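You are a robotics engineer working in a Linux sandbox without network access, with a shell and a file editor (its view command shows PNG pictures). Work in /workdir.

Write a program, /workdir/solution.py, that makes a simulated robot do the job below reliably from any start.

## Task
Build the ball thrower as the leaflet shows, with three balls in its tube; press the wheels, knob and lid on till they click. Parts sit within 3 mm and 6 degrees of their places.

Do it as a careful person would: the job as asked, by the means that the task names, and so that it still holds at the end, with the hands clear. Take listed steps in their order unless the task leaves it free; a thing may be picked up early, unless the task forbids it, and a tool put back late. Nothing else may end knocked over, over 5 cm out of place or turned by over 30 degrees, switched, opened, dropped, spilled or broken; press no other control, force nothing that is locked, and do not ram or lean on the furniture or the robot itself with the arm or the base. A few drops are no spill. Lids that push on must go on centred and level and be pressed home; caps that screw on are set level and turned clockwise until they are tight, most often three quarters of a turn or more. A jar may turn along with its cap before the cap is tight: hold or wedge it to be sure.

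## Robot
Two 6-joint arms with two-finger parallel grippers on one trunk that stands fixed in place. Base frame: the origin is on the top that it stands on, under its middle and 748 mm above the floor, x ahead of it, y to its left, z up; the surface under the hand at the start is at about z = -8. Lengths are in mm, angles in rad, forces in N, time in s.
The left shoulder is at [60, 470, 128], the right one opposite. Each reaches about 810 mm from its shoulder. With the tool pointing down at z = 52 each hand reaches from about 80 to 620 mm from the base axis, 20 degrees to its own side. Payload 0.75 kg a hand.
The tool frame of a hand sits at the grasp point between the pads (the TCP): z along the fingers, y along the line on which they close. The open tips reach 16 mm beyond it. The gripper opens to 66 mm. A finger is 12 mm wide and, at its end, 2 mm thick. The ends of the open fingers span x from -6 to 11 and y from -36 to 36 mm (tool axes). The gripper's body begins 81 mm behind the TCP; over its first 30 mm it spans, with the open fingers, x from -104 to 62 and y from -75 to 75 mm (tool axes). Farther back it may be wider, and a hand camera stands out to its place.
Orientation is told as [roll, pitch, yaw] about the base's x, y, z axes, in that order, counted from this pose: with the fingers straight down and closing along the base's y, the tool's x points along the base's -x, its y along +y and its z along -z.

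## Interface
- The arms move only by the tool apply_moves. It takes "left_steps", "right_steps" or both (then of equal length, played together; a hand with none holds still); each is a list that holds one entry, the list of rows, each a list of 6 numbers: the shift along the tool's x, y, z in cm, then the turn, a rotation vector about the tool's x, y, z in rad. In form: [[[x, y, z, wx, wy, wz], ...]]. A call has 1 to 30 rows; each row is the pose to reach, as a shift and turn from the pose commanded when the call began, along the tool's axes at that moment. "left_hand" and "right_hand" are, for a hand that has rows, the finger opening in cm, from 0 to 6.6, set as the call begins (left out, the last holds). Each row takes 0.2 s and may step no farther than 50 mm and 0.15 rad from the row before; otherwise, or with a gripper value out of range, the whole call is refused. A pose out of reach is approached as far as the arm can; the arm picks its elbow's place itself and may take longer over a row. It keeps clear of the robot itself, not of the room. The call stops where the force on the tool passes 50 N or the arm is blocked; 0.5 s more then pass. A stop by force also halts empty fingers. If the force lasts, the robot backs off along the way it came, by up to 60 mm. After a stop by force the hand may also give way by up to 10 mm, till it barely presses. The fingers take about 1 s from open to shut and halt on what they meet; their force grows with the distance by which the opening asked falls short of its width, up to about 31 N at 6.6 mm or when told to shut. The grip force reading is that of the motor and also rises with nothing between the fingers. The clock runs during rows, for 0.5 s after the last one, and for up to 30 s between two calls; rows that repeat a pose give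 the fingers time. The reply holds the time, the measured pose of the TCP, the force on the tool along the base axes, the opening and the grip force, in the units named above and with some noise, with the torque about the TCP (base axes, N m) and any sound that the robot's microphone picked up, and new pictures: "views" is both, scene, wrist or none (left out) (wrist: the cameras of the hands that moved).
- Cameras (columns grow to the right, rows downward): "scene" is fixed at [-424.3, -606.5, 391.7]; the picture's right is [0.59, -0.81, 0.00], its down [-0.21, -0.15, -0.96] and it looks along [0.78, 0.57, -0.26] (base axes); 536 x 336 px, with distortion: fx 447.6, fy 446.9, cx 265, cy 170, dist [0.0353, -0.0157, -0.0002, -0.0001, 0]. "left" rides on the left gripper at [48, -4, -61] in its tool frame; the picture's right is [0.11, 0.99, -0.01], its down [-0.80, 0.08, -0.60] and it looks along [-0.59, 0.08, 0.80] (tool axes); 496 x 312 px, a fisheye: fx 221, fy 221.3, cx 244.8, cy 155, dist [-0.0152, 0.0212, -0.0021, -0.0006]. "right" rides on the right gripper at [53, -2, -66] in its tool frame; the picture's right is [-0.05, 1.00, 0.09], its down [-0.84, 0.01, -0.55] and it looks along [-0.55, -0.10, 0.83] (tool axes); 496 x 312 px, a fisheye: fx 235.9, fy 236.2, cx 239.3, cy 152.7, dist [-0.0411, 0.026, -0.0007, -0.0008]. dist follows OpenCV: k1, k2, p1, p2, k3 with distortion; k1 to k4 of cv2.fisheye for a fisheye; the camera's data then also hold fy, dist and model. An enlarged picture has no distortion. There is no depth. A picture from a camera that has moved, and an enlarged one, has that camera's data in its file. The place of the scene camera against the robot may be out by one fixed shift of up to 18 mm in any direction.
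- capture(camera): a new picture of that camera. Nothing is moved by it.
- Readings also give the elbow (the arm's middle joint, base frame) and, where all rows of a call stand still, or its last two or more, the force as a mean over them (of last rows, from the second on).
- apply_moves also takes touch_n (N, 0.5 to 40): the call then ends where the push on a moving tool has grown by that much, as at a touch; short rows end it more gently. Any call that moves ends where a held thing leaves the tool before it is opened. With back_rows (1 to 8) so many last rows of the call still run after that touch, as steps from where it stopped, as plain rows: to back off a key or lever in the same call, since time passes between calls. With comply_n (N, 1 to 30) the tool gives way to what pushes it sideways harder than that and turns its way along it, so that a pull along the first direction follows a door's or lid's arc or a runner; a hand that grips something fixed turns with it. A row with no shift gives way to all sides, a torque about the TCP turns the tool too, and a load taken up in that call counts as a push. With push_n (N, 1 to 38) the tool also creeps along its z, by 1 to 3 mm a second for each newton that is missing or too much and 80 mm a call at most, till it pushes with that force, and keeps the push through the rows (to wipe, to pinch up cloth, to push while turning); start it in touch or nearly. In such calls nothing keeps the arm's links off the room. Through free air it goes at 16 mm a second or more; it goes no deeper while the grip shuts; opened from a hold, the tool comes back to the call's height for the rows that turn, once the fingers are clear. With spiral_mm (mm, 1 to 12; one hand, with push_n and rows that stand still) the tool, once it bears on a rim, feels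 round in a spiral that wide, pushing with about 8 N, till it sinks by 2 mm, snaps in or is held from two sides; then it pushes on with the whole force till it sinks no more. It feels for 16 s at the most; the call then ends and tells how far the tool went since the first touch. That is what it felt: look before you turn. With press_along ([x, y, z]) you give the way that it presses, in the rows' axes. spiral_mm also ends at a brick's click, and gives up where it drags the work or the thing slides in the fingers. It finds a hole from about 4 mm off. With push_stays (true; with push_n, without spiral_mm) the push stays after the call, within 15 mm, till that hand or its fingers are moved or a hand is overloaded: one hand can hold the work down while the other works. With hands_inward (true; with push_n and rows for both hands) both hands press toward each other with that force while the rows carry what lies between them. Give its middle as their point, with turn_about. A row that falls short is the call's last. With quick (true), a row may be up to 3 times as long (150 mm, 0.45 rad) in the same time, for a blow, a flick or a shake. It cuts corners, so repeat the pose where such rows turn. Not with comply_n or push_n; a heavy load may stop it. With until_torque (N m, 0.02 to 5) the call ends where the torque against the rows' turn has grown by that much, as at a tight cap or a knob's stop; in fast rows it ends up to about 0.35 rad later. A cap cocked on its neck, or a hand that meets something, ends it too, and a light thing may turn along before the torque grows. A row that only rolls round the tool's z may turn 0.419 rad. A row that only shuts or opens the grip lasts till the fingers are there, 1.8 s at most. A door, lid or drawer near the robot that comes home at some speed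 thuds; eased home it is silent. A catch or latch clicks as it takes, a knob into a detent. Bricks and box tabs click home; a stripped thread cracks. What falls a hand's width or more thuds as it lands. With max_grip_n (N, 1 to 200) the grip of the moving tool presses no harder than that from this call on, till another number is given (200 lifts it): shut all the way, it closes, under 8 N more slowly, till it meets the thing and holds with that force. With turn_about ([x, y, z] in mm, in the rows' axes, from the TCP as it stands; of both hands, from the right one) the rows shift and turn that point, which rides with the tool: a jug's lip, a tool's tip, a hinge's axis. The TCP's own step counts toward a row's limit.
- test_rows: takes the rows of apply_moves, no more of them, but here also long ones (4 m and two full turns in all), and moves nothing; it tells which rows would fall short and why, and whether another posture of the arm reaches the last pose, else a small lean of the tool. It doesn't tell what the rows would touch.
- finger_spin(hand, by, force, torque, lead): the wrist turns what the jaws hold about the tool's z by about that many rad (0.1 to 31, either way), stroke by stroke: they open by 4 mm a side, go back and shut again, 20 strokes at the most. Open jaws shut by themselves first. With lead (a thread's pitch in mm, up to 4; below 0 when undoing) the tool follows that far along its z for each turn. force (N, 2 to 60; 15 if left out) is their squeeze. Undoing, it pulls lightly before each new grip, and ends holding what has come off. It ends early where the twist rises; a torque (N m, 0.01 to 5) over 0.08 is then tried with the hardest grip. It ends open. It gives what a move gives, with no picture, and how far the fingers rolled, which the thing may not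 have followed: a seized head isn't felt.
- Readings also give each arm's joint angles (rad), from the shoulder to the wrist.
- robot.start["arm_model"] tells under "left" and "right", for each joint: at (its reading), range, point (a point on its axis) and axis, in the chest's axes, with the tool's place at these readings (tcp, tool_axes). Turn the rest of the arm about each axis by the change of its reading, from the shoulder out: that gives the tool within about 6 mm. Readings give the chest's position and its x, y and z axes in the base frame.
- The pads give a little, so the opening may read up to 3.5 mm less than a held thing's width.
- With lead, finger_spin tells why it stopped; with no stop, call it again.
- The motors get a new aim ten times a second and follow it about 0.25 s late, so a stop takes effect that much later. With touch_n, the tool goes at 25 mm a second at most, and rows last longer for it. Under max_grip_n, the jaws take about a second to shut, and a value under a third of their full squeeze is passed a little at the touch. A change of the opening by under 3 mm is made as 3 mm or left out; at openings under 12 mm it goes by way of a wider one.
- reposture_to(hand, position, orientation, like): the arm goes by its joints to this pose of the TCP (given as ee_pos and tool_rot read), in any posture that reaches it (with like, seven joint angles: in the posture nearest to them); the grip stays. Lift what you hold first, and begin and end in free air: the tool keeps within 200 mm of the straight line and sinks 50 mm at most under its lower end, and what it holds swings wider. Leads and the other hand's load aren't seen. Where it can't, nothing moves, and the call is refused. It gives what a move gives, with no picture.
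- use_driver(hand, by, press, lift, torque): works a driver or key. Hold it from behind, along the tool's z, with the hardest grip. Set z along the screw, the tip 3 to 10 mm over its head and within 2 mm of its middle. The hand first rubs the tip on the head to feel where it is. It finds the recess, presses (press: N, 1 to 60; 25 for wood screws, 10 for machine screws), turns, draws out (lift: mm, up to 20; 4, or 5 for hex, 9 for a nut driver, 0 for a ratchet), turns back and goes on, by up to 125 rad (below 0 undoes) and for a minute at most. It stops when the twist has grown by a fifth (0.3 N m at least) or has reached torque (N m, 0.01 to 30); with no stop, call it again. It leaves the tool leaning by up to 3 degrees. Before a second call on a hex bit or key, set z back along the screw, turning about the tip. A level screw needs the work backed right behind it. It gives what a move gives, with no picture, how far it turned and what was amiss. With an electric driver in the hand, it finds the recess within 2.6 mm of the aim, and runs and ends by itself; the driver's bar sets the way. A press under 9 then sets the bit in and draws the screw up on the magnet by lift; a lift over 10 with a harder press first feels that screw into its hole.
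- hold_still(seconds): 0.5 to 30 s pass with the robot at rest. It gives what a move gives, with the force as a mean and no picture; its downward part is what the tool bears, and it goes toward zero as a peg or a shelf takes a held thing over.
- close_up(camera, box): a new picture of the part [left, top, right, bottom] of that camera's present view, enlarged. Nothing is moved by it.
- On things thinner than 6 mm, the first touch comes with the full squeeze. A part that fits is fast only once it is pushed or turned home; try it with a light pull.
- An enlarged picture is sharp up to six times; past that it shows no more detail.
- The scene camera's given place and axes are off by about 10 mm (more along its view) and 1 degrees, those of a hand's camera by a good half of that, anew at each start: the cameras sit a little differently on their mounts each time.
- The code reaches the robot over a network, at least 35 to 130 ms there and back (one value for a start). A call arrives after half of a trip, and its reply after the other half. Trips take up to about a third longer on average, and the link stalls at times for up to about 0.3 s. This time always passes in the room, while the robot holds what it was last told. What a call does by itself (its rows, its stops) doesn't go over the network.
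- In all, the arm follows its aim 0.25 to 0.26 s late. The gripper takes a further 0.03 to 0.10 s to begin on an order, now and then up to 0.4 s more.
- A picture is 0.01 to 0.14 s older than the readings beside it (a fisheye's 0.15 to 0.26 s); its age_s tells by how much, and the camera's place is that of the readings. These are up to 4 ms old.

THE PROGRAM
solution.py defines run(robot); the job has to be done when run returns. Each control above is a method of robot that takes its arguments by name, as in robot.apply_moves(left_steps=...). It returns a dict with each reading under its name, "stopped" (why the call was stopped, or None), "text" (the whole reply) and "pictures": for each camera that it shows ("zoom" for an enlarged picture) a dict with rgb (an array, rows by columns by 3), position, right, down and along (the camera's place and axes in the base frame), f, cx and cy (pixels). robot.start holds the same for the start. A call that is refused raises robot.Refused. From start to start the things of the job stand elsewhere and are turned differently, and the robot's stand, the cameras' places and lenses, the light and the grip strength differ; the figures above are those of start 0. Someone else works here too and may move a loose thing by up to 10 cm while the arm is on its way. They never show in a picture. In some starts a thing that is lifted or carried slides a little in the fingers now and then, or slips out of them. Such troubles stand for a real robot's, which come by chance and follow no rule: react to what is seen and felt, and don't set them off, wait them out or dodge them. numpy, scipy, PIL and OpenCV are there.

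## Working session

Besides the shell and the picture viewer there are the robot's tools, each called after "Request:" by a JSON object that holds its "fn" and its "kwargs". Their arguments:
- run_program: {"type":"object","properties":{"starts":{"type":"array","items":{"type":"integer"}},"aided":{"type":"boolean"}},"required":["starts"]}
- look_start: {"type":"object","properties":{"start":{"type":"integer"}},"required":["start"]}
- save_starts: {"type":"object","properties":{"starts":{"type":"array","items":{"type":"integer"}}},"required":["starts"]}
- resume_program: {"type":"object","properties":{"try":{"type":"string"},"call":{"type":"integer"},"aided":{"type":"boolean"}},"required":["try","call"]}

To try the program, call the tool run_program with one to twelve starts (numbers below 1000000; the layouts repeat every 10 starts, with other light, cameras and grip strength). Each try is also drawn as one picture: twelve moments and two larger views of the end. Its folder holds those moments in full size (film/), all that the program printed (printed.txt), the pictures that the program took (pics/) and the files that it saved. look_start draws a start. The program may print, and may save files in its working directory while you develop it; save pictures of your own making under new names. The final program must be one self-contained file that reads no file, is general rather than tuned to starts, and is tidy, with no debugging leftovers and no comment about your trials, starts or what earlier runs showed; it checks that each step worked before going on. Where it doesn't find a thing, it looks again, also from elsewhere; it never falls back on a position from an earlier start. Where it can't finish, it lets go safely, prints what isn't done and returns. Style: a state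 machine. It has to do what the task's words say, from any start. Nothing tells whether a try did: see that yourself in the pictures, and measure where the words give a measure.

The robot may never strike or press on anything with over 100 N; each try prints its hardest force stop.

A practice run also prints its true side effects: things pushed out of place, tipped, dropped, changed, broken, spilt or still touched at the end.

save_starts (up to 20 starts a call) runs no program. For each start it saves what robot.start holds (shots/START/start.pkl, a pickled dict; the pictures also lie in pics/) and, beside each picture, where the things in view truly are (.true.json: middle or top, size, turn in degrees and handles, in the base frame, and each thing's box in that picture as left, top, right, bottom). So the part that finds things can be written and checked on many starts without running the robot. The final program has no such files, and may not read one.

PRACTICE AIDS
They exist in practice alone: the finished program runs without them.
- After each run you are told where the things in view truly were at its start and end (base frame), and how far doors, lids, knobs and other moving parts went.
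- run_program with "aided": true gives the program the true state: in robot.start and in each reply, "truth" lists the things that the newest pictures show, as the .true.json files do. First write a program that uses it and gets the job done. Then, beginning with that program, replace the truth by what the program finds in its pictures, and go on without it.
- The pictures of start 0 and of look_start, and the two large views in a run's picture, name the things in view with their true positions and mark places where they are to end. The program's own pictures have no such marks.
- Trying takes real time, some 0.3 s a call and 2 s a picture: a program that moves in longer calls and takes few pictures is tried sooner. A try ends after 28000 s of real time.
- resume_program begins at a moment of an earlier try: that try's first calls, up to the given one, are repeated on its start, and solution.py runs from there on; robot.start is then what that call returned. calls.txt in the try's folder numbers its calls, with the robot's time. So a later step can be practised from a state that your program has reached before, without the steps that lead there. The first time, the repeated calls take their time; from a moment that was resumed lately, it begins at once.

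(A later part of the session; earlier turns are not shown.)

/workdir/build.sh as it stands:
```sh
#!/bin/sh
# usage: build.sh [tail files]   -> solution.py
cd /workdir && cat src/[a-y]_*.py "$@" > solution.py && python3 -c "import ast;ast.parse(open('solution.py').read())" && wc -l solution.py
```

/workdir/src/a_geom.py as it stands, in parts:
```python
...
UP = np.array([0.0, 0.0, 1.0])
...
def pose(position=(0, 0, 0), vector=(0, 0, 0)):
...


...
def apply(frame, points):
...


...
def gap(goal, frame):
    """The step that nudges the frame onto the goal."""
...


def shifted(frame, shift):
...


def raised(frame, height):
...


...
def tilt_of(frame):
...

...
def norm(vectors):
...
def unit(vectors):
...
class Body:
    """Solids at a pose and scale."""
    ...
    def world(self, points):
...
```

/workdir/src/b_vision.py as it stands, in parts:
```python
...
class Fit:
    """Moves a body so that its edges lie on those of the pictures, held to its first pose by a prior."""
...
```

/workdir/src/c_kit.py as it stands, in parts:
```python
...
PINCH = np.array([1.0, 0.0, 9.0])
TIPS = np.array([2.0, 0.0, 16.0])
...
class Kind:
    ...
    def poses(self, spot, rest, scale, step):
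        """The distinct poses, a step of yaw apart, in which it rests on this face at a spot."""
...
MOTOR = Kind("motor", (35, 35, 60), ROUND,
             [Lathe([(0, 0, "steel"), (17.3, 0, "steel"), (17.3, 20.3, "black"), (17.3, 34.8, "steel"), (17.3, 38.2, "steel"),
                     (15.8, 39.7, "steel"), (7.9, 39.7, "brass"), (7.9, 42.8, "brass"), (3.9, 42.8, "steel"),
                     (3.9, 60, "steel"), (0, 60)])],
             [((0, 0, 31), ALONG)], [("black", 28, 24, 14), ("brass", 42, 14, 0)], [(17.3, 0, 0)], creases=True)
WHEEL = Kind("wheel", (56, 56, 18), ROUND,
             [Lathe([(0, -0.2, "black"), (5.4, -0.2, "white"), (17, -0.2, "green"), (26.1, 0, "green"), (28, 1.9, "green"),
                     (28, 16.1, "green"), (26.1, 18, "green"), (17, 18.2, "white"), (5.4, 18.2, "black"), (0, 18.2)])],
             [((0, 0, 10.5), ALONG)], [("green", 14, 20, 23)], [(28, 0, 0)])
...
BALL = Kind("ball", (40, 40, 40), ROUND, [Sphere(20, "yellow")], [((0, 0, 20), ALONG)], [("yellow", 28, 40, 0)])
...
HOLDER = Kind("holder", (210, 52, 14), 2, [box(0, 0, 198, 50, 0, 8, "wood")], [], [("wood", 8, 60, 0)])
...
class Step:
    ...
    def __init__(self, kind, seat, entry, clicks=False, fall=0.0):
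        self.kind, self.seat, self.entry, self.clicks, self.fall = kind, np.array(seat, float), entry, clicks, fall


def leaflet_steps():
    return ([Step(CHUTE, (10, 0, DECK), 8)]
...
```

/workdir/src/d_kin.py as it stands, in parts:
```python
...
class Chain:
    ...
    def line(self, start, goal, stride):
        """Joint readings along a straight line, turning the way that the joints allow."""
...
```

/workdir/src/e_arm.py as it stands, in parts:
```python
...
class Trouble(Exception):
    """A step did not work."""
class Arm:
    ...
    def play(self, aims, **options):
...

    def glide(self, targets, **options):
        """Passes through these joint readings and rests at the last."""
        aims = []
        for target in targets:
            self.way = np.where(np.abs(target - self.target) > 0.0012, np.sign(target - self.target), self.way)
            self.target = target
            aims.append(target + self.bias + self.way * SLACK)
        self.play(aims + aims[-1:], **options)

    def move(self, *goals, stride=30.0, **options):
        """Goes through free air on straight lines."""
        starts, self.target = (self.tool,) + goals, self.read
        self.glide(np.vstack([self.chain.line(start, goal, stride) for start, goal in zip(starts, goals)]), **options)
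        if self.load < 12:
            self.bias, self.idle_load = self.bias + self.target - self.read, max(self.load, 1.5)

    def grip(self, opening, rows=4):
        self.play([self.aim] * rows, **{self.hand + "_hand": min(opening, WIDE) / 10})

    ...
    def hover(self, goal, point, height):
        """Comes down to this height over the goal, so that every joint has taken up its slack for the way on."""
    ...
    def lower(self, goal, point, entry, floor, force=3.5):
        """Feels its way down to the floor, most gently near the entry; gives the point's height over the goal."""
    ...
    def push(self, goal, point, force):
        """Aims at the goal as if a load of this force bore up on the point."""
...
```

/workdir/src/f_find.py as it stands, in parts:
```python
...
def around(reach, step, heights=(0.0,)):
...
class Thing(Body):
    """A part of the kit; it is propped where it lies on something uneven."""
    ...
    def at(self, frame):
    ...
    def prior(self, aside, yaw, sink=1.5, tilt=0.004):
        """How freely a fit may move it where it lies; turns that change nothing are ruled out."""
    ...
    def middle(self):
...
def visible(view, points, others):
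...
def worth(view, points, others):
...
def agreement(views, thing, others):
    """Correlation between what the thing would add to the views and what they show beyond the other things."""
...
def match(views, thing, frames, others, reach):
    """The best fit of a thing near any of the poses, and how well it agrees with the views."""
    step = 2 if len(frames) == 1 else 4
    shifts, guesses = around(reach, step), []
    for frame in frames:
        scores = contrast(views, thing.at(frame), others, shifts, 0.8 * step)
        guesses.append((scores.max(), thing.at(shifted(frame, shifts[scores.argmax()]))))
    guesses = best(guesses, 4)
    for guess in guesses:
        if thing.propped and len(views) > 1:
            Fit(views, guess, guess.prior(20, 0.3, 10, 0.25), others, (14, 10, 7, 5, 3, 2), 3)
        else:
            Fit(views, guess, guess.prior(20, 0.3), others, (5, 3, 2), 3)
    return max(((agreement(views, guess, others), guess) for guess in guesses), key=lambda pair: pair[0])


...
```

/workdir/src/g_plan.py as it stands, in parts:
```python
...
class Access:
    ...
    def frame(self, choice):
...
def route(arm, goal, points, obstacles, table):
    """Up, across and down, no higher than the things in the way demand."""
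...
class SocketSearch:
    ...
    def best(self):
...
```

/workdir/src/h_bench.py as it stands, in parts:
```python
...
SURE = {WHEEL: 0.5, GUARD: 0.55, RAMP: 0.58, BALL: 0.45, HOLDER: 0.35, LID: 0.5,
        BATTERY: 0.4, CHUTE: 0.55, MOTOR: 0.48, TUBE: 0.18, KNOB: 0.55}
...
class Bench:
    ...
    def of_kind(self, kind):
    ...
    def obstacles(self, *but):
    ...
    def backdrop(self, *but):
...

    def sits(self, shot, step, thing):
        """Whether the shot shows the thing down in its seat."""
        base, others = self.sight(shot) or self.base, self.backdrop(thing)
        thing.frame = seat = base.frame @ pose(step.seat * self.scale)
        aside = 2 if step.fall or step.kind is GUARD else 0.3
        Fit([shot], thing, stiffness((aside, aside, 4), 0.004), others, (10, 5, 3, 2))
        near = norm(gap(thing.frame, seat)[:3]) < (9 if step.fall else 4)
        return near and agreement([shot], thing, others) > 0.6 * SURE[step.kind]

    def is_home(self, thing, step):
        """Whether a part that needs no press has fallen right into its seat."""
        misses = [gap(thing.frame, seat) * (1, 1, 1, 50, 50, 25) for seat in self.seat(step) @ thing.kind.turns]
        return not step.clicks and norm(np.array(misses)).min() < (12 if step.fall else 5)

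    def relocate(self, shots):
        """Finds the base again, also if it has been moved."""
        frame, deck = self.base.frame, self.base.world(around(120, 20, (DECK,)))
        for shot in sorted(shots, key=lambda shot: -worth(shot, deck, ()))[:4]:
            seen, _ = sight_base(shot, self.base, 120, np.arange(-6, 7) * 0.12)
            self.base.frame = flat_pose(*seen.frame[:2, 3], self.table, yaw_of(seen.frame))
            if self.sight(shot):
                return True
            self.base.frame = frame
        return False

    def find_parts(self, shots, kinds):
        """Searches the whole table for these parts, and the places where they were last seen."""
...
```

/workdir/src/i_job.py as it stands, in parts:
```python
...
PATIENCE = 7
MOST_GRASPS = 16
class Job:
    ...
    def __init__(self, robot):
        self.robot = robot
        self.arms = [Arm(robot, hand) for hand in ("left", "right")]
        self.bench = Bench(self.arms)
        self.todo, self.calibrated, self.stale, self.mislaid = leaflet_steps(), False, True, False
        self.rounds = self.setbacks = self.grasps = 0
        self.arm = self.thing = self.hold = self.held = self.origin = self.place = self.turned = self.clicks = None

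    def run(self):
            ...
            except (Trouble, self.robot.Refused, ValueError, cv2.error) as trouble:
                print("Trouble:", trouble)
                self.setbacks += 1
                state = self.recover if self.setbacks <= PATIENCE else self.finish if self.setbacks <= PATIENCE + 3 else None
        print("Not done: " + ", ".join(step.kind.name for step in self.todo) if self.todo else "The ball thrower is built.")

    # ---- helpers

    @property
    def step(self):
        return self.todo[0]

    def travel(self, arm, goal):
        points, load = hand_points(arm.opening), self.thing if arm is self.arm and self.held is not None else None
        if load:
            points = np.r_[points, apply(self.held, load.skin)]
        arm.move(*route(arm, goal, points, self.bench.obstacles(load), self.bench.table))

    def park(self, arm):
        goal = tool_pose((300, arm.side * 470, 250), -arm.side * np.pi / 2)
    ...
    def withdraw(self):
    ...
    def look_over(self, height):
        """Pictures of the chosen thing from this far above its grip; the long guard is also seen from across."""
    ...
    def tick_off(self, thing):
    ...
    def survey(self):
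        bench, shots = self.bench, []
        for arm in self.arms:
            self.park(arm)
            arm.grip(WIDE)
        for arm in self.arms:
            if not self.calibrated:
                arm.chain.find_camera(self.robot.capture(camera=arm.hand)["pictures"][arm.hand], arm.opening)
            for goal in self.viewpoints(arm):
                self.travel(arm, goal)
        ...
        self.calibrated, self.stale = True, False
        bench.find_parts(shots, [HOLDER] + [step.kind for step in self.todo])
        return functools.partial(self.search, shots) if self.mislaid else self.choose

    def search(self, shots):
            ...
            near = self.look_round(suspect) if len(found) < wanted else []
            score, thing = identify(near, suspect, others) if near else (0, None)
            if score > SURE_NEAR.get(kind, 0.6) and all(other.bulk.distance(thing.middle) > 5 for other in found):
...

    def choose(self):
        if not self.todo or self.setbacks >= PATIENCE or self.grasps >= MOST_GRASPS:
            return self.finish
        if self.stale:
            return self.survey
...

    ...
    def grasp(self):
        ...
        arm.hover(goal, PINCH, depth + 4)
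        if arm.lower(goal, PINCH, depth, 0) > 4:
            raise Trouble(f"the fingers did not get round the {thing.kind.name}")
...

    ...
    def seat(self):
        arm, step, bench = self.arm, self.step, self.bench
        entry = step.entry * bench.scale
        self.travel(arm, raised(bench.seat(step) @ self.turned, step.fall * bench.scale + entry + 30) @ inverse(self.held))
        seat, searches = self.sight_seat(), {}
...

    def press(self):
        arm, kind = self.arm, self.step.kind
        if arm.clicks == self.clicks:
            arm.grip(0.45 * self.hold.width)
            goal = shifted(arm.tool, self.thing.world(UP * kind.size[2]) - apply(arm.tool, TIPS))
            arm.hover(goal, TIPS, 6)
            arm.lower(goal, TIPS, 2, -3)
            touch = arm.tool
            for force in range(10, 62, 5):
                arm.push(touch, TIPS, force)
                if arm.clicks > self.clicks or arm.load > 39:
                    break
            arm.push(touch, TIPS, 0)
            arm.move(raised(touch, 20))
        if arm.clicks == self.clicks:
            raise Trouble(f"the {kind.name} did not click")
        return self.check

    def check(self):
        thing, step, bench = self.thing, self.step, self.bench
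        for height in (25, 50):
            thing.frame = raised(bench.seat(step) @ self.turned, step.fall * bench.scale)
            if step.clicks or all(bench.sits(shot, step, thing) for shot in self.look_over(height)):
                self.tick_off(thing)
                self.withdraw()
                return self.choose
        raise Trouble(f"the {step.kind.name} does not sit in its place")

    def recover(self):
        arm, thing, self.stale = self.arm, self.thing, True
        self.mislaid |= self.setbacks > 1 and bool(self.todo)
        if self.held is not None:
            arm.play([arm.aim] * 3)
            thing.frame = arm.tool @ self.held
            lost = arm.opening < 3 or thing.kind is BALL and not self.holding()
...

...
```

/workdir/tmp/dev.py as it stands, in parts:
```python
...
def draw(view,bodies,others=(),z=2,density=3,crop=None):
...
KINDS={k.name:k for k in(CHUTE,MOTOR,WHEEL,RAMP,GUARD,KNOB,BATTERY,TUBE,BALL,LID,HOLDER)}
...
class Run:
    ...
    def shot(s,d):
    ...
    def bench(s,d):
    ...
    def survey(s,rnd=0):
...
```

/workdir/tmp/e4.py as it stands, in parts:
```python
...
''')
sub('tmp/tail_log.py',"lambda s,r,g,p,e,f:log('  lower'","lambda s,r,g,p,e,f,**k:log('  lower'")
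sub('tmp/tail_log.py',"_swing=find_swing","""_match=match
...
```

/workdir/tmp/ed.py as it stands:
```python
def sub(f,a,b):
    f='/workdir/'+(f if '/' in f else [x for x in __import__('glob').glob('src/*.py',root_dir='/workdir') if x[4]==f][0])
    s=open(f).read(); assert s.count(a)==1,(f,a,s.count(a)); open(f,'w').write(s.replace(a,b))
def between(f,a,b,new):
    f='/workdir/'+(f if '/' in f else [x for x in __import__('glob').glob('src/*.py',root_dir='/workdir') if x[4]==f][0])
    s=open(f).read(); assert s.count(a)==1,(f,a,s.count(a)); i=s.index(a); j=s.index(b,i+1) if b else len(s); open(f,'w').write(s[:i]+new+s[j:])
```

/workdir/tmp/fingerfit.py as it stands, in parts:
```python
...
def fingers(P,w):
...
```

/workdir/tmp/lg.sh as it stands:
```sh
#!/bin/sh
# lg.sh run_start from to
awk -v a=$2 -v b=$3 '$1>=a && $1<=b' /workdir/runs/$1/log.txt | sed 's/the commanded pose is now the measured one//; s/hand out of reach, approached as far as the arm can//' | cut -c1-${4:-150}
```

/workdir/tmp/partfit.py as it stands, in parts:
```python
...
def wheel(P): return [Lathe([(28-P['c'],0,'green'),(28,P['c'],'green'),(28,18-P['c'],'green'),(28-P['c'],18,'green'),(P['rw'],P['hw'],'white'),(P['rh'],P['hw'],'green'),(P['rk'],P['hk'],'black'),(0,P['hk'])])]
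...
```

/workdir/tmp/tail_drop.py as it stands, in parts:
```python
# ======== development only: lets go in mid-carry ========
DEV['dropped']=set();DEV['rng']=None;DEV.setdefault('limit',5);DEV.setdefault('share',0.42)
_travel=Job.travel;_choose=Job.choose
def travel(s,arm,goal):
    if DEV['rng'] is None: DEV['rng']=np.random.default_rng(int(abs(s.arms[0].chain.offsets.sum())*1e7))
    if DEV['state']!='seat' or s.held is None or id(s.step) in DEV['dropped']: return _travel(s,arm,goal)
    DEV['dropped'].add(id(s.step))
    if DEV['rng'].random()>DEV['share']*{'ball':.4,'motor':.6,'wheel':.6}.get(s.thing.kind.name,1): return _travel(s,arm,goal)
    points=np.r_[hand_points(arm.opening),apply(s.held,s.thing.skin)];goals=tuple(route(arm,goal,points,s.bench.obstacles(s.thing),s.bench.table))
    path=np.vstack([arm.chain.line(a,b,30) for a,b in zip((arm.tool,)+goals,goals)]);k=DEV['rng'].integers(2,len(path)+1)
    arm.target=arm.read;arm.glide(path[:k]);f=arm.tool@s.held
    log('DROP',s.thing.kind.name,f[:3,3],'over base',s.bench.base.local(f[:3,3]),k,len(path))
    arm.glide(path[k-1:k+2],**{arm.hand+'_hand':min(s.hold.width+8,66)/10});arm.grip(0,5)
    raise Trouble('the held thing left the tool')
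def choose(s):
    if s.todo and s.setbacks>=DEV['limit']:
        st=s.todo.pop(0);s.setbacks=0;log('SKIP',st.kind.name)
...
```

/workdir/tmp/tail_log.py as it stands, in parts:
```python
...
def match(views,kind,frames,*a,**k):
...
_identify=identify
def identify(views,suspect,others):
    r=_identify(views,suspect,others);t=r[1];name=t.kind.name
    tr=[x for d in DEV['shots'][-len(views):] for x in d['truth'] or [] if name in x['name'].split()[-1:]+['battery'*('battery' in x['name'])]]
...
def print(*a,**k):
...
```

```bash
cd /workdir && cat > tmp/tail_probe.py <<'EOF'

def run(robot):
    def show(r):
        print([(k,np.round(r[k],1).tolist()) for k in r if k.endswith(('ee_pos','grip_width','_force')) ],[(t['name'],t['centre'],t['tilt']) for t in r.get('truth') or [] if 'wheel' in t['name'] and abs(t['centre'][0]-357)<10])
    show(robot.start)
    for h in('left','right'): show(robot.capture(camera=h))
    h='left' if 'left_ee_pos' in robot.start and robot.start['left_ee_pos'][2]<200 else 'right'
    show(robot.apply_moves(**{h+'_steps':[[[0]*6]*4],h+'_hand':2.5},views='both'))
EOF
./build.sh tmp/tail_probe.py
```

```text
1858 solution.py
```

Request:
{"fn": "resume_program", "kwargs": {"try": "032_start69", "call": 478, "aided": true}}

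```text
start 69: the program ran to its end; ended at 722 s after 3 calls; force stops 0; side effects: bt wheel0 is still touched; picture: runs/033_start69/film.png
truly, at the start (base frame, mm): thrower base middle [316.0, 47.0, 58.0], turned -98.0 degrees; white ball chute middle [177.0, 274.0, 15.0], turned -125.0 degrees; wheel motor middle [113.0, -68.0, 25.0], turned -98.0 degrees; wheel motor middle [99.0, -159.0, 25.0], turned -67.0 degrees; orange ramp middle [328.0, -200.0, 22.0], turned -58.0 degrees; red wheel guard middle [484.0, -119.0, 39.0], turned 10.0 degrees; battery pack middle [209.0, 417.0, 21.0], turned -87.0 degrees; clear feed tube middle [301.0, 422.0, 60.0], turned -111.0 degrees; yellow practice ball middle [422.0, 424.0, 26.0], turned -51.0 degrees; yellow practice ball middle [436.0, 357.0, 26.0], turned -78.0 degrees; yellow practice ball middle [450.0, 291.0, 26.0], turned 167.0 degrees; green throwing wheel middle [246.0, -129.0, 4.0], turned -77.0 degrees; green throwing wheel middle [378.0, -147.0, 4.0], turned -108.0 degrees; white speed knob middle [234.0, 253.0, 5.0], turned -104.0 degrees; blue tube lid middle [278.0, 350.0, 5.0], turned -67.0 degrees; ball holder middle [436.0, 357.0, 2.0], turned -78.0 degrees
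truly, at the end (base frame, mm): thrower base middle [316.0, 47.0, 58.0], turned -98.0 degrees; white ball chute middle [314.0, 37.0, 45.0], turned -97.0 degrees; wheel motor middle [357.0, 1.0, 55.0], turned -16.0 degrees; wheel motor middle [264.0, 14.0, 55.0], turned 70.0 degrees; orange ramp middle [328.0, -200.0, 22.0], turned -58.0 degrees; red wheel guard middle [484.0, -119.0, 39.0], turned 10.0 degrees; battery pack middle [209.0, 417.0, 21.0], turned -87.0 degrees; clear feed tube middle [301.0, 422.0, 60.0], turned -111.0 degrees; yellow practice ball middle [422.0, 424.0, 26.0], turned -51.0 degrees; yellow practice ball middle [436.0, 357.0, 26.0], turned -78.0 degrees; yellow practice ball middle [450.0, 291.0, 26.0], turned 167.0 degrees; green throwing wheel middle [357.0, 0.0, 79.0], turned -144.0 degrees; green throwing wheel middle [378.0, -147.0, 4.0], turned -108.0 degrees; white speed knob middle [234.0, 253.0, 5.0], turned -104.0 degrees; blue tube lid middle [278.0, 350.0, 5.0], turned -67.0 degrees; leaflet middle [615.0, 90.0, 128.0], turned -90.0 degrees
[('left_ee_pos', [296.5, 465.3, 248.5]), ('left_force', [-1.5, 0.0, -1.0]), ('left_grip_width', 65.5), ('left_grasp_force', 0.0), ('right_ee_pos', [356.6, -3.1, 103.8]), ('right_force', [-1.3, -1.6, -0.9]), ('right_grip_width', 65.9), ('right_grasp_force', 0.0)] [('wheel motor', [357.0, 2.0, 55.0], 0), ('green throwing wheel', [357.0, 2.0, 79.0], 0)]
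[] [('wheel motor', [357.0, 2.0, 55.0], 0), ('green throwing wheel', [357.0, 2.0, 79.0], 0)]
[] [('wheel motor', [357.0, 2.0, 55.0], 0), ('green throwing wheel', [357.0, 2.0, 79.0], 0)]
[('left_ee_pos', [296.5, 465.3, 248.5]), ('left_force', [-1.6, -0.6, -0.4]), ('left_grip_width', 65.5), ('left_grasp_force', 0.0), ('right_ee_pos', [356.5, -3.1, 103.8]), ('right_force', [0.5, 0.3, -0.1]), ('right_grip_width', 54.0), ('right_grasp_force', 24.0)] [('wheel motor', [357.0, 1.0, 55.0], 0), ('green throwing wheel', [357.0, 0.0, 79.0], 0)]
```

```bash
cd /workdir; cd tmp && cat > t14.py <<'EOF'
from dev import *
from multiprocessing import Pool
def one(name):
    r=Run(name);out=[]
    rounds=sorted({d['round'] for d in r.S if d['state']=='survey'})
    for rnd in [rounds[len(rounds)//2],rounds[-1]]:
        shots,b,T=r.survey(rnd);fitted=list(b.fitted);row=[]
        for st in fitted:
            b.fitted=[s for s in fitted if s is not st];th=Thing(st.kind,b.seat(st),b.scale);others=b.backdrop()
            vs=sorted(shots,key=lambda v:-worth(v,apply(th.frame,th.skin),others))[:4];res=[]
            for v in vs:
                ok=b.sits(v,st,th);res.append((ok,agreement([v],th,b.backdrop())))
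            row.append('%s%d/%.0f'%(st.kind.name[:2],sum(o for o,_ in res),100*max(a for _,a in res)))
        out.append(name[-2:]+' '+' '.join(row))
    return '\n'.join(out)
if __name__=='__main__':
    for l in Pool(2).imap(one,['032_start%d'%i for i in range(60,70)]): print(l,flush=True)
EOF
time python3 t14.py
```

```text
60 ch4/82 mo2/35 mo3/57 wh4/73 wh4/74 ra4/90 gu4/84 kn4/83 ba4/77 tu4/43 ba4/73 ba4/84
60 ch4/83 mo3/67 mo3/62 wh4/80 wh3/76 ra4/85 gu4/87 kn4/82 ba4/74 tu4/46 ba4/70 ba4/79
61 ch4/82 mo4/66 mo4/67 wh4/78 wh4/73 ra3/87 gu4/81 kn4/81 ba4/75 tu4/39 ba4/72 ba4/86
61 ch4/85 mo3/67 mo3/62 wh4/78 wh4/76 ra4/87 gu4/84 kn4/81 ba4/77 tu3/48 ba4/74 ba4/85 ba0/10
62 ch4/76 mo4/54 mo4/54 wh4/76 wh4/77 ra4/82 gu4/87 kn4/81 ba3/74 tu4/39 ba4/73 ba4/83
62 ch3/81 mo2/63 mo2/52 wh4/80 wh4/74 ra4/85 gu4/86 kn4/81 ba4/62 tu1/42 ba4/67 ba4/82
63 ch4/81 mo3/54 mo4/43 wh4/81 wh4/80 ra4/85 gu4/86 kn4/76 ba4/79 tu4/43 ba4/72 ba4/84
63 ch4/80 mo2/54 mo2/38 wh4/76 wh4/78 ra4/85 gu4/86 kn4/78 ba4/62 tu4/40 ba3/74 ba4/80
64 ch4/83 mo3/51 mo2/36 wh4/80 wh4/75 ra4/80 gu4/83 kn4/78 ba4/79 tu3/40 ba4/70 ba4/84
64 ch4/78 mo0/22 mo2/51 wh4/83 wh4/77 ra4/85 gu4/85 kn4/74 ba4/75 tu4/40 ba4/63 ba4/84
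65 ch4/80 mo4/58 mo4/62 wh4/79 wh4/77 ra4/81 gu4/88 kn4/82 ba4/76 tu4/37 ba4/69 ba4/80
65 ch4/82 mo2/58 mo3/54 wh4/82 wh4/76 ra4/86 gu4/88 kn4/81 ba3/76 tu4/39 ba4/67 ba4/83
66 ch4/82 mo4/65 mo4/56 wh4/73 wh4/79 ra4/86 gu4/88 kn4/78 ba3/78 tu3/34 ba4/68 ba4/77
66 ch4/80 mo4/40 mo4/55 wh4/77 wh4/76 ra4/87 gu4/89 kn4/81 ba4/78 tu4/47 ba4/69 ba4/81
67 ch4/77 mo2/57 mo4/67 wh4/75 wh4/78 ra4/86 gu4/84 kn4/82 ba4/79 tu4/43 ba3/71 ba4/85
67 ch4/84 mo3/61 mo1/33 wh4/75 wh4/72 ra4/86 gu4/87 kn4/82 ba4/75 tu4/52 ba4/74 ba4/83
68 ch4/81 mo2/36 mo4/60 wh4/77 wh4/79 ra4/90 gu4/87 kn4/84 ba4/80 tu4/49 ba4/77
68 ch4/83 mo4/62 mo4/67 wh4/79 wh4/77 ra4/84 gu4/90 kn4/84 ba4/82 tu4/56 ba4/76
69 ch4/82 mo0/26 mo1/34 wh3/47 wh4/81 ra4/85 gu4/85 kn4/81 ba4/80 tu4/45 ba4/73 ba4/85
69 ch4/81 mo0/30 mo2/65 wh2/45 wh4/75 ra4/84 gu4/86 kn4/82 ba4/81 tu3/44 ba4/73 ba4/81
real	1m15.303s
user	2m26.928s
sys	0m0.902s
```

```bash
cd /workdir/tmp && cat > t15.py <<'EOF'
from dev import *
from multiprocessing import Pool
def load(name,n):
    r=Run(name);I=[i for i in pickle.load(open(r.dir+'/idents.pkl','rb')) if i['n'][-1]==n][0];D=[d for d in r.S if d['n'] in I['n']];b=r.bench(D[0])[0];k=KINDS[I['kind']]
    return [r.shot(d) for d in D],Thing(k,I['frame'],b.scale,I['propped']),b.backdrop(*b.of_kind(k)),I['truth'],b
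def one(a):
    name,n=a.split(':');views,s,others,t,b=load(name,int(n));kind,scale=s.kind,s.scale;out='%s %s true tilt %s\n'%(a,kind.name,t and t['tilt']);res=[]
    for propped in(False,True):
      s2=Thing(kind,s.frame,scale,propped)
      for rest in kind.rests:
        floor=s.middle[2]-norm(rest)*scale if propped else s.floor
        sc,th=match(views,s2,kind.poses(np.r_[s.middle[:2],floor],rest,scale,12/kind.size.max()),others,16)
        f=Fit(views,th,th.prior(2,.02),others,(2,));res.append((sc,th))
        out+='  %s %.2f/%.2f/%d e%.0f'%(th.frame[2,:3].round(1),sc,f.share,f.count,norm(th.middle-t['centre']) if t else -1)
      out+='\n'
    th=max(res,key=lambda p:p[0])[1]
    return out.replace('. ',' ').replace('-0 ','0 ').replace('  ',' '),np.hstack([draw(v,[th],others,crop=240,density=9) for v in (views*2)[:4]])
if __name__=='__main__':
    R=Pool(2).map(one,sys.argv[1:]);print(''.join(r[0] for r in R));cv2.imwrite('o.png',np.vstack([r[1] for r in R]))
EOF
time python3 t15.py 032_start60:182 032_start60:402 032_start61:1993 032_start62:2291 032_start63:2221
```

```text
032_start60:182 chute true tilt 0
 [0 0 1.] 0.75/0.92/629 e3 [ 1 0 0.] 0.11/0.41/198 e46 [0 1 0.] 0.75/0.38/206 e3 [ 0 0 -1.] 0.75/0.85/442 e3
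 [0 0 1.] 0.75/0.93/632 e3 [ 1 0 -0.] 0.06/0.30/185 e19 [0  1 -0.1] 0.77/0.49/289 e3 [ 0 0 -1.] 0.75/0.85/444 e3
032_start60:402 chute true tilt 90
 [0 0 1.] 0.76/0.27/180 e3 [1 0 0.] 0.14/0.25/124 e49 [ 0 1 -0.] 0.84/0.75/398 e3 [0 0 -1.] 0.76/0.39/204 e3
 [ 0 -0.1 1 ] 0.75/0.40/268 e5 [ 1 0 -0.] 0.17/0.22/131 e20 [ 0 1 -0.] 0.84/0.72/382 e4 [0 -0.1 -1 ] 0.77/0.60/312 e3
032_start61:1993 lid true tilt 90
 [0 0 1.] 0.67/0.39/18 e26 [ 1 0 -0.] 0.84/0.88/86 e4 [0 0 -1.] 0.67/0.41/19 e28
 [-0.5 -0.2 0.8] 0.74/0.56/40 e5 [ 1 0 -0.] 0.84/0.89/85 e4 [ 0.6 -0.3 -0.8] 0.73/0.55/44 e4
032_start62:2291 lid true tilt 140
 [0 0 1.] 0.71/0.68/46 e7 [ 1 0 0.] 0.48/0.34/35 e12 [0 0 -1.] 0.70/0.69/50 e8
 [-0.1 0.1 1 ] 0.70/0.70/48 e8 [ 1 0  0.1] 0.53/0.45/44 e7 [ 0  0.3 -1 ] 0.68/0.67/47 e7
032_start63:2221 lid true tilt 130
 [0 0 1.] 0.66/0.70/38 e6 [ 1 0 0.] 0.48/0.29/26 e17 [0 0 -1.] 0.65/0.67/37 e7
 [0.1 0.1 1 ] 0.66/0.66/35 e5 [1 0 0.1] 0.53/0.53/42 e11 [-0.2 0.1 -1 ] 0.66/0.73/40 e6

real	0m29.753s
user	0m55.387s
sys	0m0.152s
```

View /workdir/tmp/o.png

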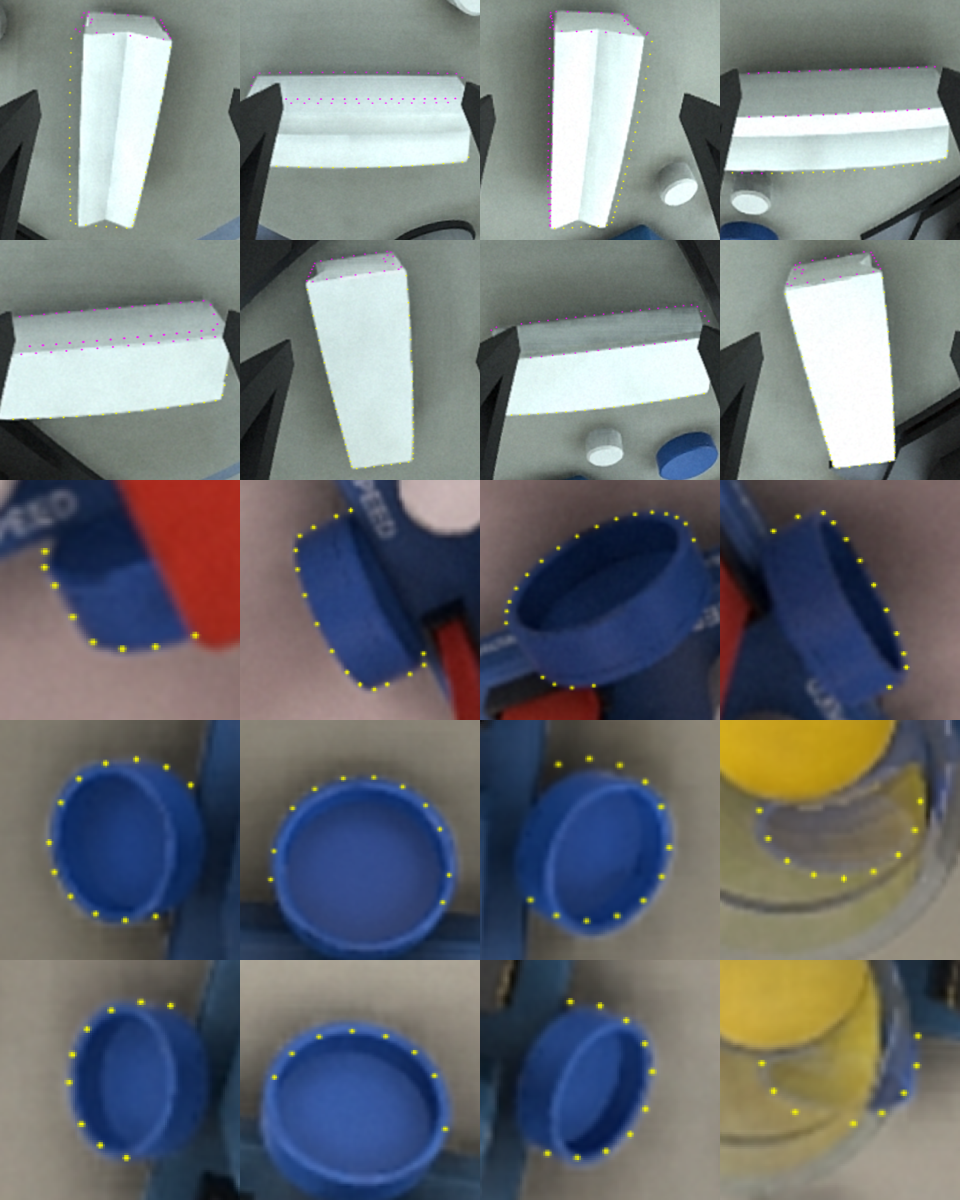

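```bash
cd /workdir && grep -n "\.floor" src/*.py; cp -r src old/src_v5a; cat > /tmp/e.py <<'EOF'
import sys;sys.path.insert(0,'/workdir/tmp')
from ed import *
between('f',"    @property\n    def floor(self):","    @property\n    def heights","")
sub('f',"    shifts, guesses = around(reach, step), []\n","    shifts, guesses = around(reach, step, (-8, 0, 8) if thing.propped and len(views) > 1 else (0,)), []\n")
between('f',"def identify(",None,'''def identify(views, suspect, table, others):
    """How a part lies, flat on the table or propped up, by pictures from near by; and how sure that is."""
    kind, scale, found = suspect.kind, suspect.scale, [match(views, suspect, [suspect.frame], others, 8)]
    slants = [unit(one) + unit(other) for one, other in itertools.combinations(kind.rests, 2) if one @ other == 0]
    for propped, rest in [(False, rest) for rest in kind.rests] + [(True, rest) for rest in (*kind.rests, *slants)]:
        spot = np.r_[suspect.middle[:2], suspect.middle[2] - norm(rest) * scale if propped else table]
        found.append(match(views, Thing(kind, None, scale, propped), kind.poses(spot, rest, scale, 12 / kind.size.max()), others, 16))

    def detail(thing):
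        fit = Fit(views, Body(kind.solids, thing.frame, scale, True), thing.prior(2, 0.02), others, (3, 2), 3)
        return fit.count * fit.share ** 2 * (0.85 if thing.propped else 1)

    bar = max(score for score, _ in found) - 0.08
    return max((pair for pair in found if pair[0] > bar), key=lambda pair: detail(pair[1]))


''')
sub('i',"identify(near, suspect, others)","identify(near, suspect, bench.table, others)")
sub('tmp/tail_log.py',"def identify(views,suspect,others):\n    r=_identify(views,suspect,others)","def identify(views,suspect,table,others):\n    r=_identify(views,suspect,table,others)")
EOF
python3 /tmp/e.py; cd tmp; cat > t16.py <<'EOF'
from t15 import *
def one(a):
    name,n=a.split(':');views,s,others,t,b=load(name,int(n));t0=time.time();sc,th=identify(views,s,b.table,others)
    th2=Body(th.solids,th.frame,th.scale,True)
    return '%s %s %.2f tilt %.0f/%s%s e%.0f %.0fs'%(a[9:],th.kind.name,sc,np.degrees(tilt_of(th.frame)),t and t['tilt'],'P'*th.propped,norm(th.middle-t['centre']) if t else -1,time.time()-t0),[draw(v,[th2],others,crop=200,density=9) for v in (views*2)[1:3]]
if __name__=='__main__':
    A=[]
    for a in sys.argv[1:]:
        if ':' in a: A.append(a);continue
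        run,kind=a.split('/')
        for d in sorted(glob.glob(f'/workdir/runs/{run}*/idents.pkl')): A+=['%s:%d'%(d.split('/')[3],i['n'][-1]) for i in pickle.load(open(d,'rb')) if i['kind']==kind]
    R=Pool(2).map(one,A,1);print('; '.join(r[0] for r in R));ims=sum((r[1] for r in R),[]);ims+=[0*ims[0]]*(-len(ims)%6);cv2.imwrite('o.png',np.vstack([np.hstack(ims[i:i+6]) for i in range(0,len(ims),6)]))
EOF
time python3 t16.py 032/lid 032/chute 032/ramp 032/battery 032/motor
```

```text
src/a_geom.py:127:        counts = np.floor(norm(end - start) / spacing + 0.3).astype(int)
src/f_find.py:256:        floor = suspect.middle[2] - norm(rest) * scale if suspect.propped else suspect.floor
60:3394 lid 0.85 tilt 0/0 e4 10s; 60:3499 lid 0.82 tilt 180/180 e4 10s; 60:3710 lid 0.86 tilt 0/0 e4 9s; 61:1993 lid 0.84 tilt 90/90 e4 9s; 61:2448 lid 0.83 tilt 180/180 e4 11s; 61:2586 lid 0.83 tilt 180/180 e4 10s; 62:2177 lid 0.85 tilt 0/0 e3 10s; 62:2291 lid 0.74 tilt 40/140P e3 8s; 62:2424 lid 0.79 tilt 132/130P e2 8s; 62:2521 lid 0.77 tilt 132/130P e2 8s; 62:2620 lid 0.62 tilt 50/133P e3 8s; 63:2107 lid 0.84 tilt 0/0 e5 10s; 63:2221 lid 0.68 tilt 137/130P e1 7s; 63:2696 lid 0.83 tilt 180/180 e4 10s; 63:2833 lid 0.83 tilt 180/180 e4 9s; 63:2978 lid 0.83 tilt 180/180 e5 10s; 64:2222 lid 0.83 tilt 0/0 e2 9s; 64:2329 lid 0.81 tilt 180/180 e5 10s; 65:2159 lid 0.87 tilt 0/0 e1 9s; 65:2271 lid 0.79 tilt 0/None e-1 9s; 66:1995 lid 0.85 tilt 0/0 e5 9s; 66:2109 lid 0.60 tilt 0/180 e4 8s; 66:2127 lid 0.23 tilt 91/180P e105 6s; 66:2144 lid 0.45 tilt 172/180P e225 8s; 66:2161 lid 0.47 tilt 151/180P e155 7s; 66:2244 lid 0.59 tilt 0/180 e5 8s; 67:1782 lid 0.87 tilt 0/0 e8 10s; 67:1890 lid 0.86 tilt 14/14P e9 10s; 68:1792 lid 0.88 tilt 0/0 e2 10s; 69:1947 lid 0.86 tilt 0/0 e3 10s; 69:2059 lid 0.66 tilt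 0/None e-1 8s; 69:2226 lid 0.86 tilt 0/0 e2 10s; 60:182 chute 0.75 tilt 0/0 e3 45s; 60:402 chute 0.84 tilt 90/90 e3 44s; 64:721 ramp 0.78 tilt 0/0 e4 41s; 69:871 battery 0.73 tilt 0/0 e3 26s; 60:779 motor 0.73 tilt 0/0 e6 8s; 61:305 motor 0.74 tilt 0/0 e5 8s; 62:406 motor 0.63 tilt 90/90 e4 8s; 62:637 motor 0.65 tilt 0/0 e4 8s; 63:316 motor 0.72 tilt 90/90 e3 4s; 63:430 motor 0.73 tilt 90/90 e3 5s; 64:311 motor 0.77 tilt 90/90 e8 8s; 65:310 motor 0.73 tilt 0/0 e3 7s; 66:315 motor 0.45 tilt 95/0P e127 7s; 66:333 motor 0.65 tilt 0/0 e4 8s; 67:313 motor 0.69 tilt 0/0 e5 8s; 68:309 motor 0.76 tilt 90/90 e2 8s; 69:313 motor 0.74 tilt 89/90P e3 8sTraceback (most recent call last):
  File "/workdir/tmp/t16.py", line 12, in <module>
    R=Pool(2).map(one,A,1);print('; '.join(r[0] for r in R));ims=sum((r[1] for r in R),[]);ims+=[0*ims[0]]*(-len(ims)%6);cv2.imwrite('o.png',np.vstack([np.hstack(ims[i:i+6]) for i in range(0,len(ims),6)]))
                                                                                                                                                        ~~~~~~~~~^^^^^^^^^^^^
    return _nx.concatenate(arrs, 1, dtype=dtype, casting=casting)
           ~~~~~~~~~~~~~~~^^^^^^^^^^^^^^^^^^^^^^^^^^^^^^^^^^^^^^^
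ValueError: all the input array dimensions except for the concatenation axis must match exactly, but along dimension 0, the array at index 0 has size 200 and the array at index 3 has size 624

real	4m32.858s
user	8m55.911s
sys	0m0.667s
```

```bash
cd /workdir/tmp; cat > t17.py <<'EOF'
from t15 import *
def one(a):
    name,n=a.split(':');views,s,others,t,b=load('032_start'+name,int(n));kind,scale=s.kind,s.scale
    sc,th=identify(views,s,b.table,others);out=a+' true %s:'%(t and t['tilt'])
    for f in(th.frame,th.frame@pose(UP*kind.size[2]*scale,(np.pi,0,0))):
        x=th.at(f);out+='  [%.0f %.3f'%(np.degrees(tilt_of(f)),agreement(views,x,others))
        fit=Fit(views,Body(kind.solids,f,scale,True),x.prior(2,.02),others,(3,2),3);out+=' %d-%d]'%(fit.count,fit.count/fit.share-fit.count)
    return out
if __name__=='__main__': print('\n'.join(Pool(2).map(one,sys.argv[1:],1)))
EOF
python3 t17.py 60:3394 62:2177 66:1995 67:1890 69:2226 60:3499 61:2448 65:2271 66:2109 69:2059 62:2291 62:2424 62:2620 63:2221 61:1993
```

```text
60:3394 true 0:  [0 0.854 644-105]  [180 0.811 488-485]
62:2177 true 0:  [0 0.854 593-94]  [180 0.805 444-458]
66:1995 true 0:  [0 0.847 594-105]  [180 0.785 475-482]
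67:1890 true 14:  [14 0.859 736-141]  [166 0.812 592-587]
69:2226 true 0:  [0 0.858 636-106]  [180 0.807 489-461]
60:3499 true 180:  [180 0.816 662-221]  [0 0.783 531-161]
61:2448 true 180:  [180 0.830 717-234]  [0 0.782 560-160]
65:2271 true None:  [0 0.794 496-99]  [180 0.798 565-225]
66:2109 true 180:  [0 0.596 300-94]  [180 0.615 324-161]
69:2059 true None:  [0 0.663 324-77]  [180 0.673 348-147]
62:2291 true 140:  [40 0.744 301-80]  [140 0.739 345-145]
62:2424 true 130:  [132 0.786 399-79]  [48 0.786 321-51]
62:2620 true 133:  [50 0.621 297-78]  [130 0.612 341-151]
63:2221 true 130:  [137 0.680 291-155]  [43 0.670 216-133]
61:1993 true 90:  [90 0.836 363-107]  [90 0.820 410-138]
```

```bash
cd /workdir; tmp/lg.sh 032_start65 1128 1248 120 | grep -v "fit base"| head -12; cat runs/0{16,18,32}_start*/log.txt | awk '$2=="==" {g=1} g&&$2=="lower" {print $NF; g=0}' | sort -n | awk '{a[NR]=$1} END{print NR; for(i=NR-24;i<=NR;i++) printf "%s ",a[i]}'; ls runs/032_start65/d11*; cd tmp; python3 - <<'EOF'
from dev import *
r=Run('032_start65');ims=[]
for n in(1115,1203):
    d=min(r.S,key=lambda d:abs(d['n']-n));v=r.shot(d);print(d['n'],v.fingers[0].frame.round(2).tolist());ims.append(v.rgb[:,:,::-1])
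cv2.imwrite('o.png',np.hstack(ims))
EOF
```

```text
1196 SURVEY 0.929 [369 2.3 -2.7] ball[464 249 24] ball[442 181 24] ball[486 317 25] holder[464 257 6.1] lid[322 318 5.6]
1196 plan 5.7 1
1196 == ball left  lean 0.24  t 1684
1201   match [.5 .4 -2.9 .0 -.0 -.0] 0.78
1204   fit ball [.1 -.3 -.1] [.0 .0 -.0] 1.00 36 agree 0.83
1219   lower [-1.0 -.8 1.6 1.0] entry 25 F 2.1
1240   pinch 37 34 calls 21
1242   fit ball [-.5 -.4 .8] [-.0 .0 -.0] 0.71 30 agree 0.71 [-.1 -1.1 -.5] 0
1247   fit ball [-.6 -.6 .9] [-.0 .0 -.0] 0.70 28 agree 0.76 [-.9 -.6 -.3] 0
1247   fit ball [-.6 -.4 1.0] [-.7 1.1 -.0] 0.73 30 agree 0.76
1248 DROP ball [481 318 88] over base [-341 117 97] 2 28
514
2.2 2.3 2.3 2.3 2.3 2.3 2.3 2.4 2.4 2.4 2.5 2.6 2.6 2.7 2.7 3.5 4.2 5.3 5.8 5.9 6.4 14.1 15.2 16.2 21 runs/032_start65/d1101_seat_tube.jpg
runs/032_start65/d1107_check_tube.jpg
runs/032_start65/d1115_approach_ball.jpg
1115 [[-0.84, 0.5, -0.21, 468.52], [0.49, 0.87, 0.12, 247.59], [0.24, -0.0, -0.97, 66.97], [0.0, 0.0, 0.0, 1.0]]
1204 [[-0.97, 0.0, -0.24, 490.12], [0.0, 1.0, 0.0, 316.09], [0.24, 0.0, -0.97, 68.53], [0.0, 0.0, 0.0, 1.0]][ WARN:0@0.269] global loadsave.cpp:1063 imwrite_ Unsupported depth image for selected encoder is fallbacked to CV_8U.
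```

```bash
cd /workdir && cat > /tmp/e.py <<'EOF'
import sys;sys.path.insert(0,'/workdir/tmp')
from ed import *
sub('f',"fit.count * fit.share ** 2 *","fit.count * fit.share ** 0.3 *")
between('e',"    def move(self","    def grip(",'''    def move(self, *goals, stride=30.0):
        """Goes through free air on straight lines, and on again where it has come to rest off the last goal."""
        for _ in range(3):
            starts, self.target = (self.tool,) + goals, self.read
            self.glide(np.vstack([self.chain.line(start, goal, stride) for start, goal in zip(starts, goals)]))
            if self.load > 12:
                return
            self.bias, self.idle_load, goals = self.bias + self.target - self.read, max(self.load, 1.5), goals[-1:]
            if norm(gap(self.tool, goals[0])[:3]) < 5:
                return

''')
sub('e',"def glide(self, targets, **options):","def glide(self, targets):")
sub('e',"self.play(aims + aims[-1:], **options)","self.play(aims + aims[-1:])")
sub('c',"""entry, clicks, fall

""","""entry, clicks, fall
        self.fast, self.doubted = not clicks, False

""")
between('h',"    def is_home(","    def relocate",'''    def is_home(self, thing, step):
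        """Whether a part lies in its seat already and needs no press."""
        misses = [gap(thing.frame, seat) * (1, 1, 1, 50, 50, 25) for seat in self.seat(step) @ thing.kind.turns]
        return step.fast and norm(np.array(misses)).min() < (12 if step.fall else 5)

    def still_sits(self, shots, step):
        """Whether a fitted part is in its seat, as far as these shots can tell."""
        fitted, thing = self.fitted, Thing(step.kind, self.seat(step), self.scale)
        self.fitted, points = [other for other in fitted if other is not step], apply(thing.frame, thing.skin)
        clear = [(worth(shot, points, self.backdrop()), shot) for shot in shots if visible(shot, points, self.backdrop()) > 0.45]
        sits = len(clear) < 2 or any(self.sits(shot, step, thing, SURE[step.kind]) for shot in best(clear, 6))
        self.fitted = fitted
        return sits

''')
sub('h',"def sits(self, shot, step, thing):","def sits(self, shot, step, thing, sure):")
sub('h',"agreement([shot], thing, others) > 0.6 * SURE[step.kind]","agreement([shot], thing, others) > sure")
sub('i',"""        if load:
            points = np.r_[points, apply(self.held, load.skin)]
        arm.move(*route(arm, goal, points, self.bench.obstacles(load), self.bench.table))
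""","""        if load:
            points = np.r_[points, apply(self.held, load.skin)]
        stride = 30 if not load else 8 if load.kind is BALL else 16
        arm.move(*route(arm, goal, points, self.bench.obstacles(load), self.bench.table), stride=stride)
""")
sub('i',"""        self.setbacks = self.grasps = 0

    # ---- states""","""        self.setbacks, self.grasps, self.stale = 0, 0, not self.todo

    def audit(self, shots):
        \"\"\"Takes up again the steps whose parts have been knocked out of their seats; a motor shows by its wheel.\"\"\"
        fitted = self.bench.fitted
        for step in fitted[::-1]:
            hidden = step.kind is MOTOR and any(other.kind is WHEEL and other.seat[1] == step.seat[1] for other in fitted)
            if not (step.doubted or hidden or self.bench.still_sits(shots, step)):
                print(f"The {step.kind.name} does not seem to be in its seat any more.")
                fitted.remove(step)
                self.todo.insert(0, step)
                step.doubted = self.mislaid = True

    # ---- states""")
sub('i',"""        bench.find_parts(shots, [HOLDER] + [step.kind for step in self.todo])
        return functools.partial(self.search, shots) if self.mislaid else self.choose
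""","""        self.audit(shots)
        bench.find_parts(shots, [HOLDER] + [step.kind for step in self.todo])
        return functools.partial(self.search, shots) if self.mislaid and self.todo else self.choose
""")
sub('i',"""        if not self.todo or self.setbacks >= PATIENCE or self.grasps >= MOST_GRASPS:
            return self.finish
""","""        if not (self.todo or self.stale) or self.setbacks >= PATIENCE or self.grasps >= MOST_GRASPS:
            return self.finish
""")
sub('i',"self.mislaid |= self.setbacks > 1 and bool(self.todo)","self.mislaid |= self.setbacks > 1")
sub('i',"if arm.lower(goal, PINCH, depth, 0) > 4:","if arm.lower(goal, PINCH, depth, 0, force=7) > (7 if thing.fallen else 4):")
sub('i',"""        entry = step.entry * bench.scale
""","""        entry, step.fast = step.entry * bench.scale, not step.clicks
""")
between('i',"    def press(self):","    def recover(",'''    def press(self):
        arm, kind = self.arm, self.step.kind
        if arm.clicks == self.clicks:
            arm.grip(0.45 * self.hold.width)
            if arm.opening > 0.7 * self.hold.width:
                arm.grip(self.hold.opening)
                raise Trouble(f"the fingers are not clear of the {kind.name}")
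            goal = shifted(arm.tool, self.thing.world(UP * kind.size[2]) - apply(arm.tool, TIPS))
            arm.hover(goal, TIPS, 6)
            arm.lower(goal, TIPS, 2, -3)
            touch = arm.tool
            for force in range(10, 62, 5):
                arm.push(touch, TIPS, force)
                if arm.clicks > self.clicks or arm.load > 39:
                    break
            arm.push(touch, TIPS, 0)
            arm.move(raised(touch, 20))
            arm.grip(self.hold.opening, 1)
        if arm.clicks == self.clicks:
            raise Trouble(f"the {kind.name} did not click")
        self.step.fast = True
        return self.check

    def check(self):
        thing, step, bench = self.thing, self.step, self.bench
        for height in (25, 50):
            thing.frame = raised(bench.seat(step) @ self.turned, step.fall * bench.scale)
            if all(bench.sits(shot, step, thing, 0.6 * SURE[step.kind]) for shot in self.look_over(height)):
                self.tick_off(thing)
                self.withdraw()
                return self.choose
        raise Trouble(f"the {step.kind.name} does not sit in its place")

''')
sub('tmp/tail_drop.py',"    if DEV['rng'] is None: DEV['rng']=np.random.default_rng(int(abs(s.arms[0].chain.offsets.sum())*1e7))\n","")
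sub('tmp/tail_drop.py',"    DEV['dropped'].add(id(s.step))\n","    DEV['dropped'].add(id(s.step))\n    if DEV['rng'] is None: DEV['rng']=np.random.default_rng(int(abs(s.arms[0].chain.offsets.sum())*1e7))\n")
sub('tmp/tail_drop.py',"arm.chain.line(a,b,30)","arm.chain.line(a,b,8 if s.thing.kind is BALL else 16)")
sub('tmp/tail_drop.py',"    arm.glide(path[k-1:k+2],**{arm.hand+'_hand':min(s.hold.width+8,66)/10});arm.grip(0,5)","    arm.play(list(path[k-1:k+3]+arm.aim-path[k-1]),**{arm.hand+'_hand':min(s.hold.width+20,66)/10});arm.grip(0,5)")
sub('tmp/tail_drop.py',"{'ball':.4,'motor':.6,'wheel':.6}","{'ball':.8,'motor':.3,'wheel':.6,'lid':.4}")
sub('tmp/tail_drop.py',"DEV.setdefault('limit',5)","DEV.setdefault('limit',4)")
sub('tmp/tail_drop.py',"s.setbacks>=DEV['limit']:","s.setbacks>=DEV['limit']-(s.step.kind is BALL):")
EOF
python3 /tmp/e.py; grep -n "def line" -A14 src/d_kin.py; grep -n "def within_reach" -A12 src/d_kin.py
```

```text
74:    def line(self, start, goal, stride):
75-        """Joint readings along a straight line, turning the way that the joints allow."""
76-        first, last = self.angles(start), self.angles(goal)
77-        swept = sum(norm(gap(*(self.tool(first + (last - first) * (n + end) / 4) for end in (0, 1)))[3:]) for n in range(4))
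78-        count = int(max(norm(gap(goal, start)[:3]) / stride, swept / 0.085)) + 1
79-        shares = np.arange(1, count + 1)[:, None] / count
80-        frames = np.array([self.tool(angles) for angles in first + (last - first) * shares])
81-        frames[:, :3, 3] = start[:3, 3] + (goal[:3, 3] - start[:3, 3]) * shares
82-        return np.clip(self.readings(frames), self.low + 0.06, self.high - 0.06)
83-
84-    def find_camera(self, picture, opening):
85-        """Places the camera on the hand by where the fingers appear in its picture."""
86-        view = View(picture, self.mount)
87-        fingers = Body(finger_tips(opening), np.eye(4))
88-        outline = Outline(view, fingers, density=10)
68:    def within_reach(self, tool):
69-        """The pose, drawn toward the shoulder as far as the arm's length demands."""
70-        wrist = tool[:3, 3] - tool[:3, 2] * self.wrist - self.shoulder
71-        spare = np.sqrt(max((0.98 * (self.upper + self.fore)) ** 2 - wrist[2] ** 2, 0)) - norm(wrist[:2])
72-        return shifted(tool, unit(wrist * (1, 1, 0)) * min(spare, 0))
73-
74-    def line(self, start, goal, stride):
75-        """Joint readings along a straight line, turning the way that the joints allow."""
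76-        first, last = self.angles(start), self.angles(goal)
77-        swept = sum(norm(gap(*(self.tool(first + (last - first) * (n + end) / 4) for end in (0, 1)))[3:]) for n in range(4))
78-        count = int(max(norm(gap(goal, start)[:3]) / stride, swept / 0.085)) + 1
79-        shares = np.arange(1, count + 1)[:, None] / count
80-        frames = np.array([self.tool(angles) for angles in first + (last - first) * shares])
```

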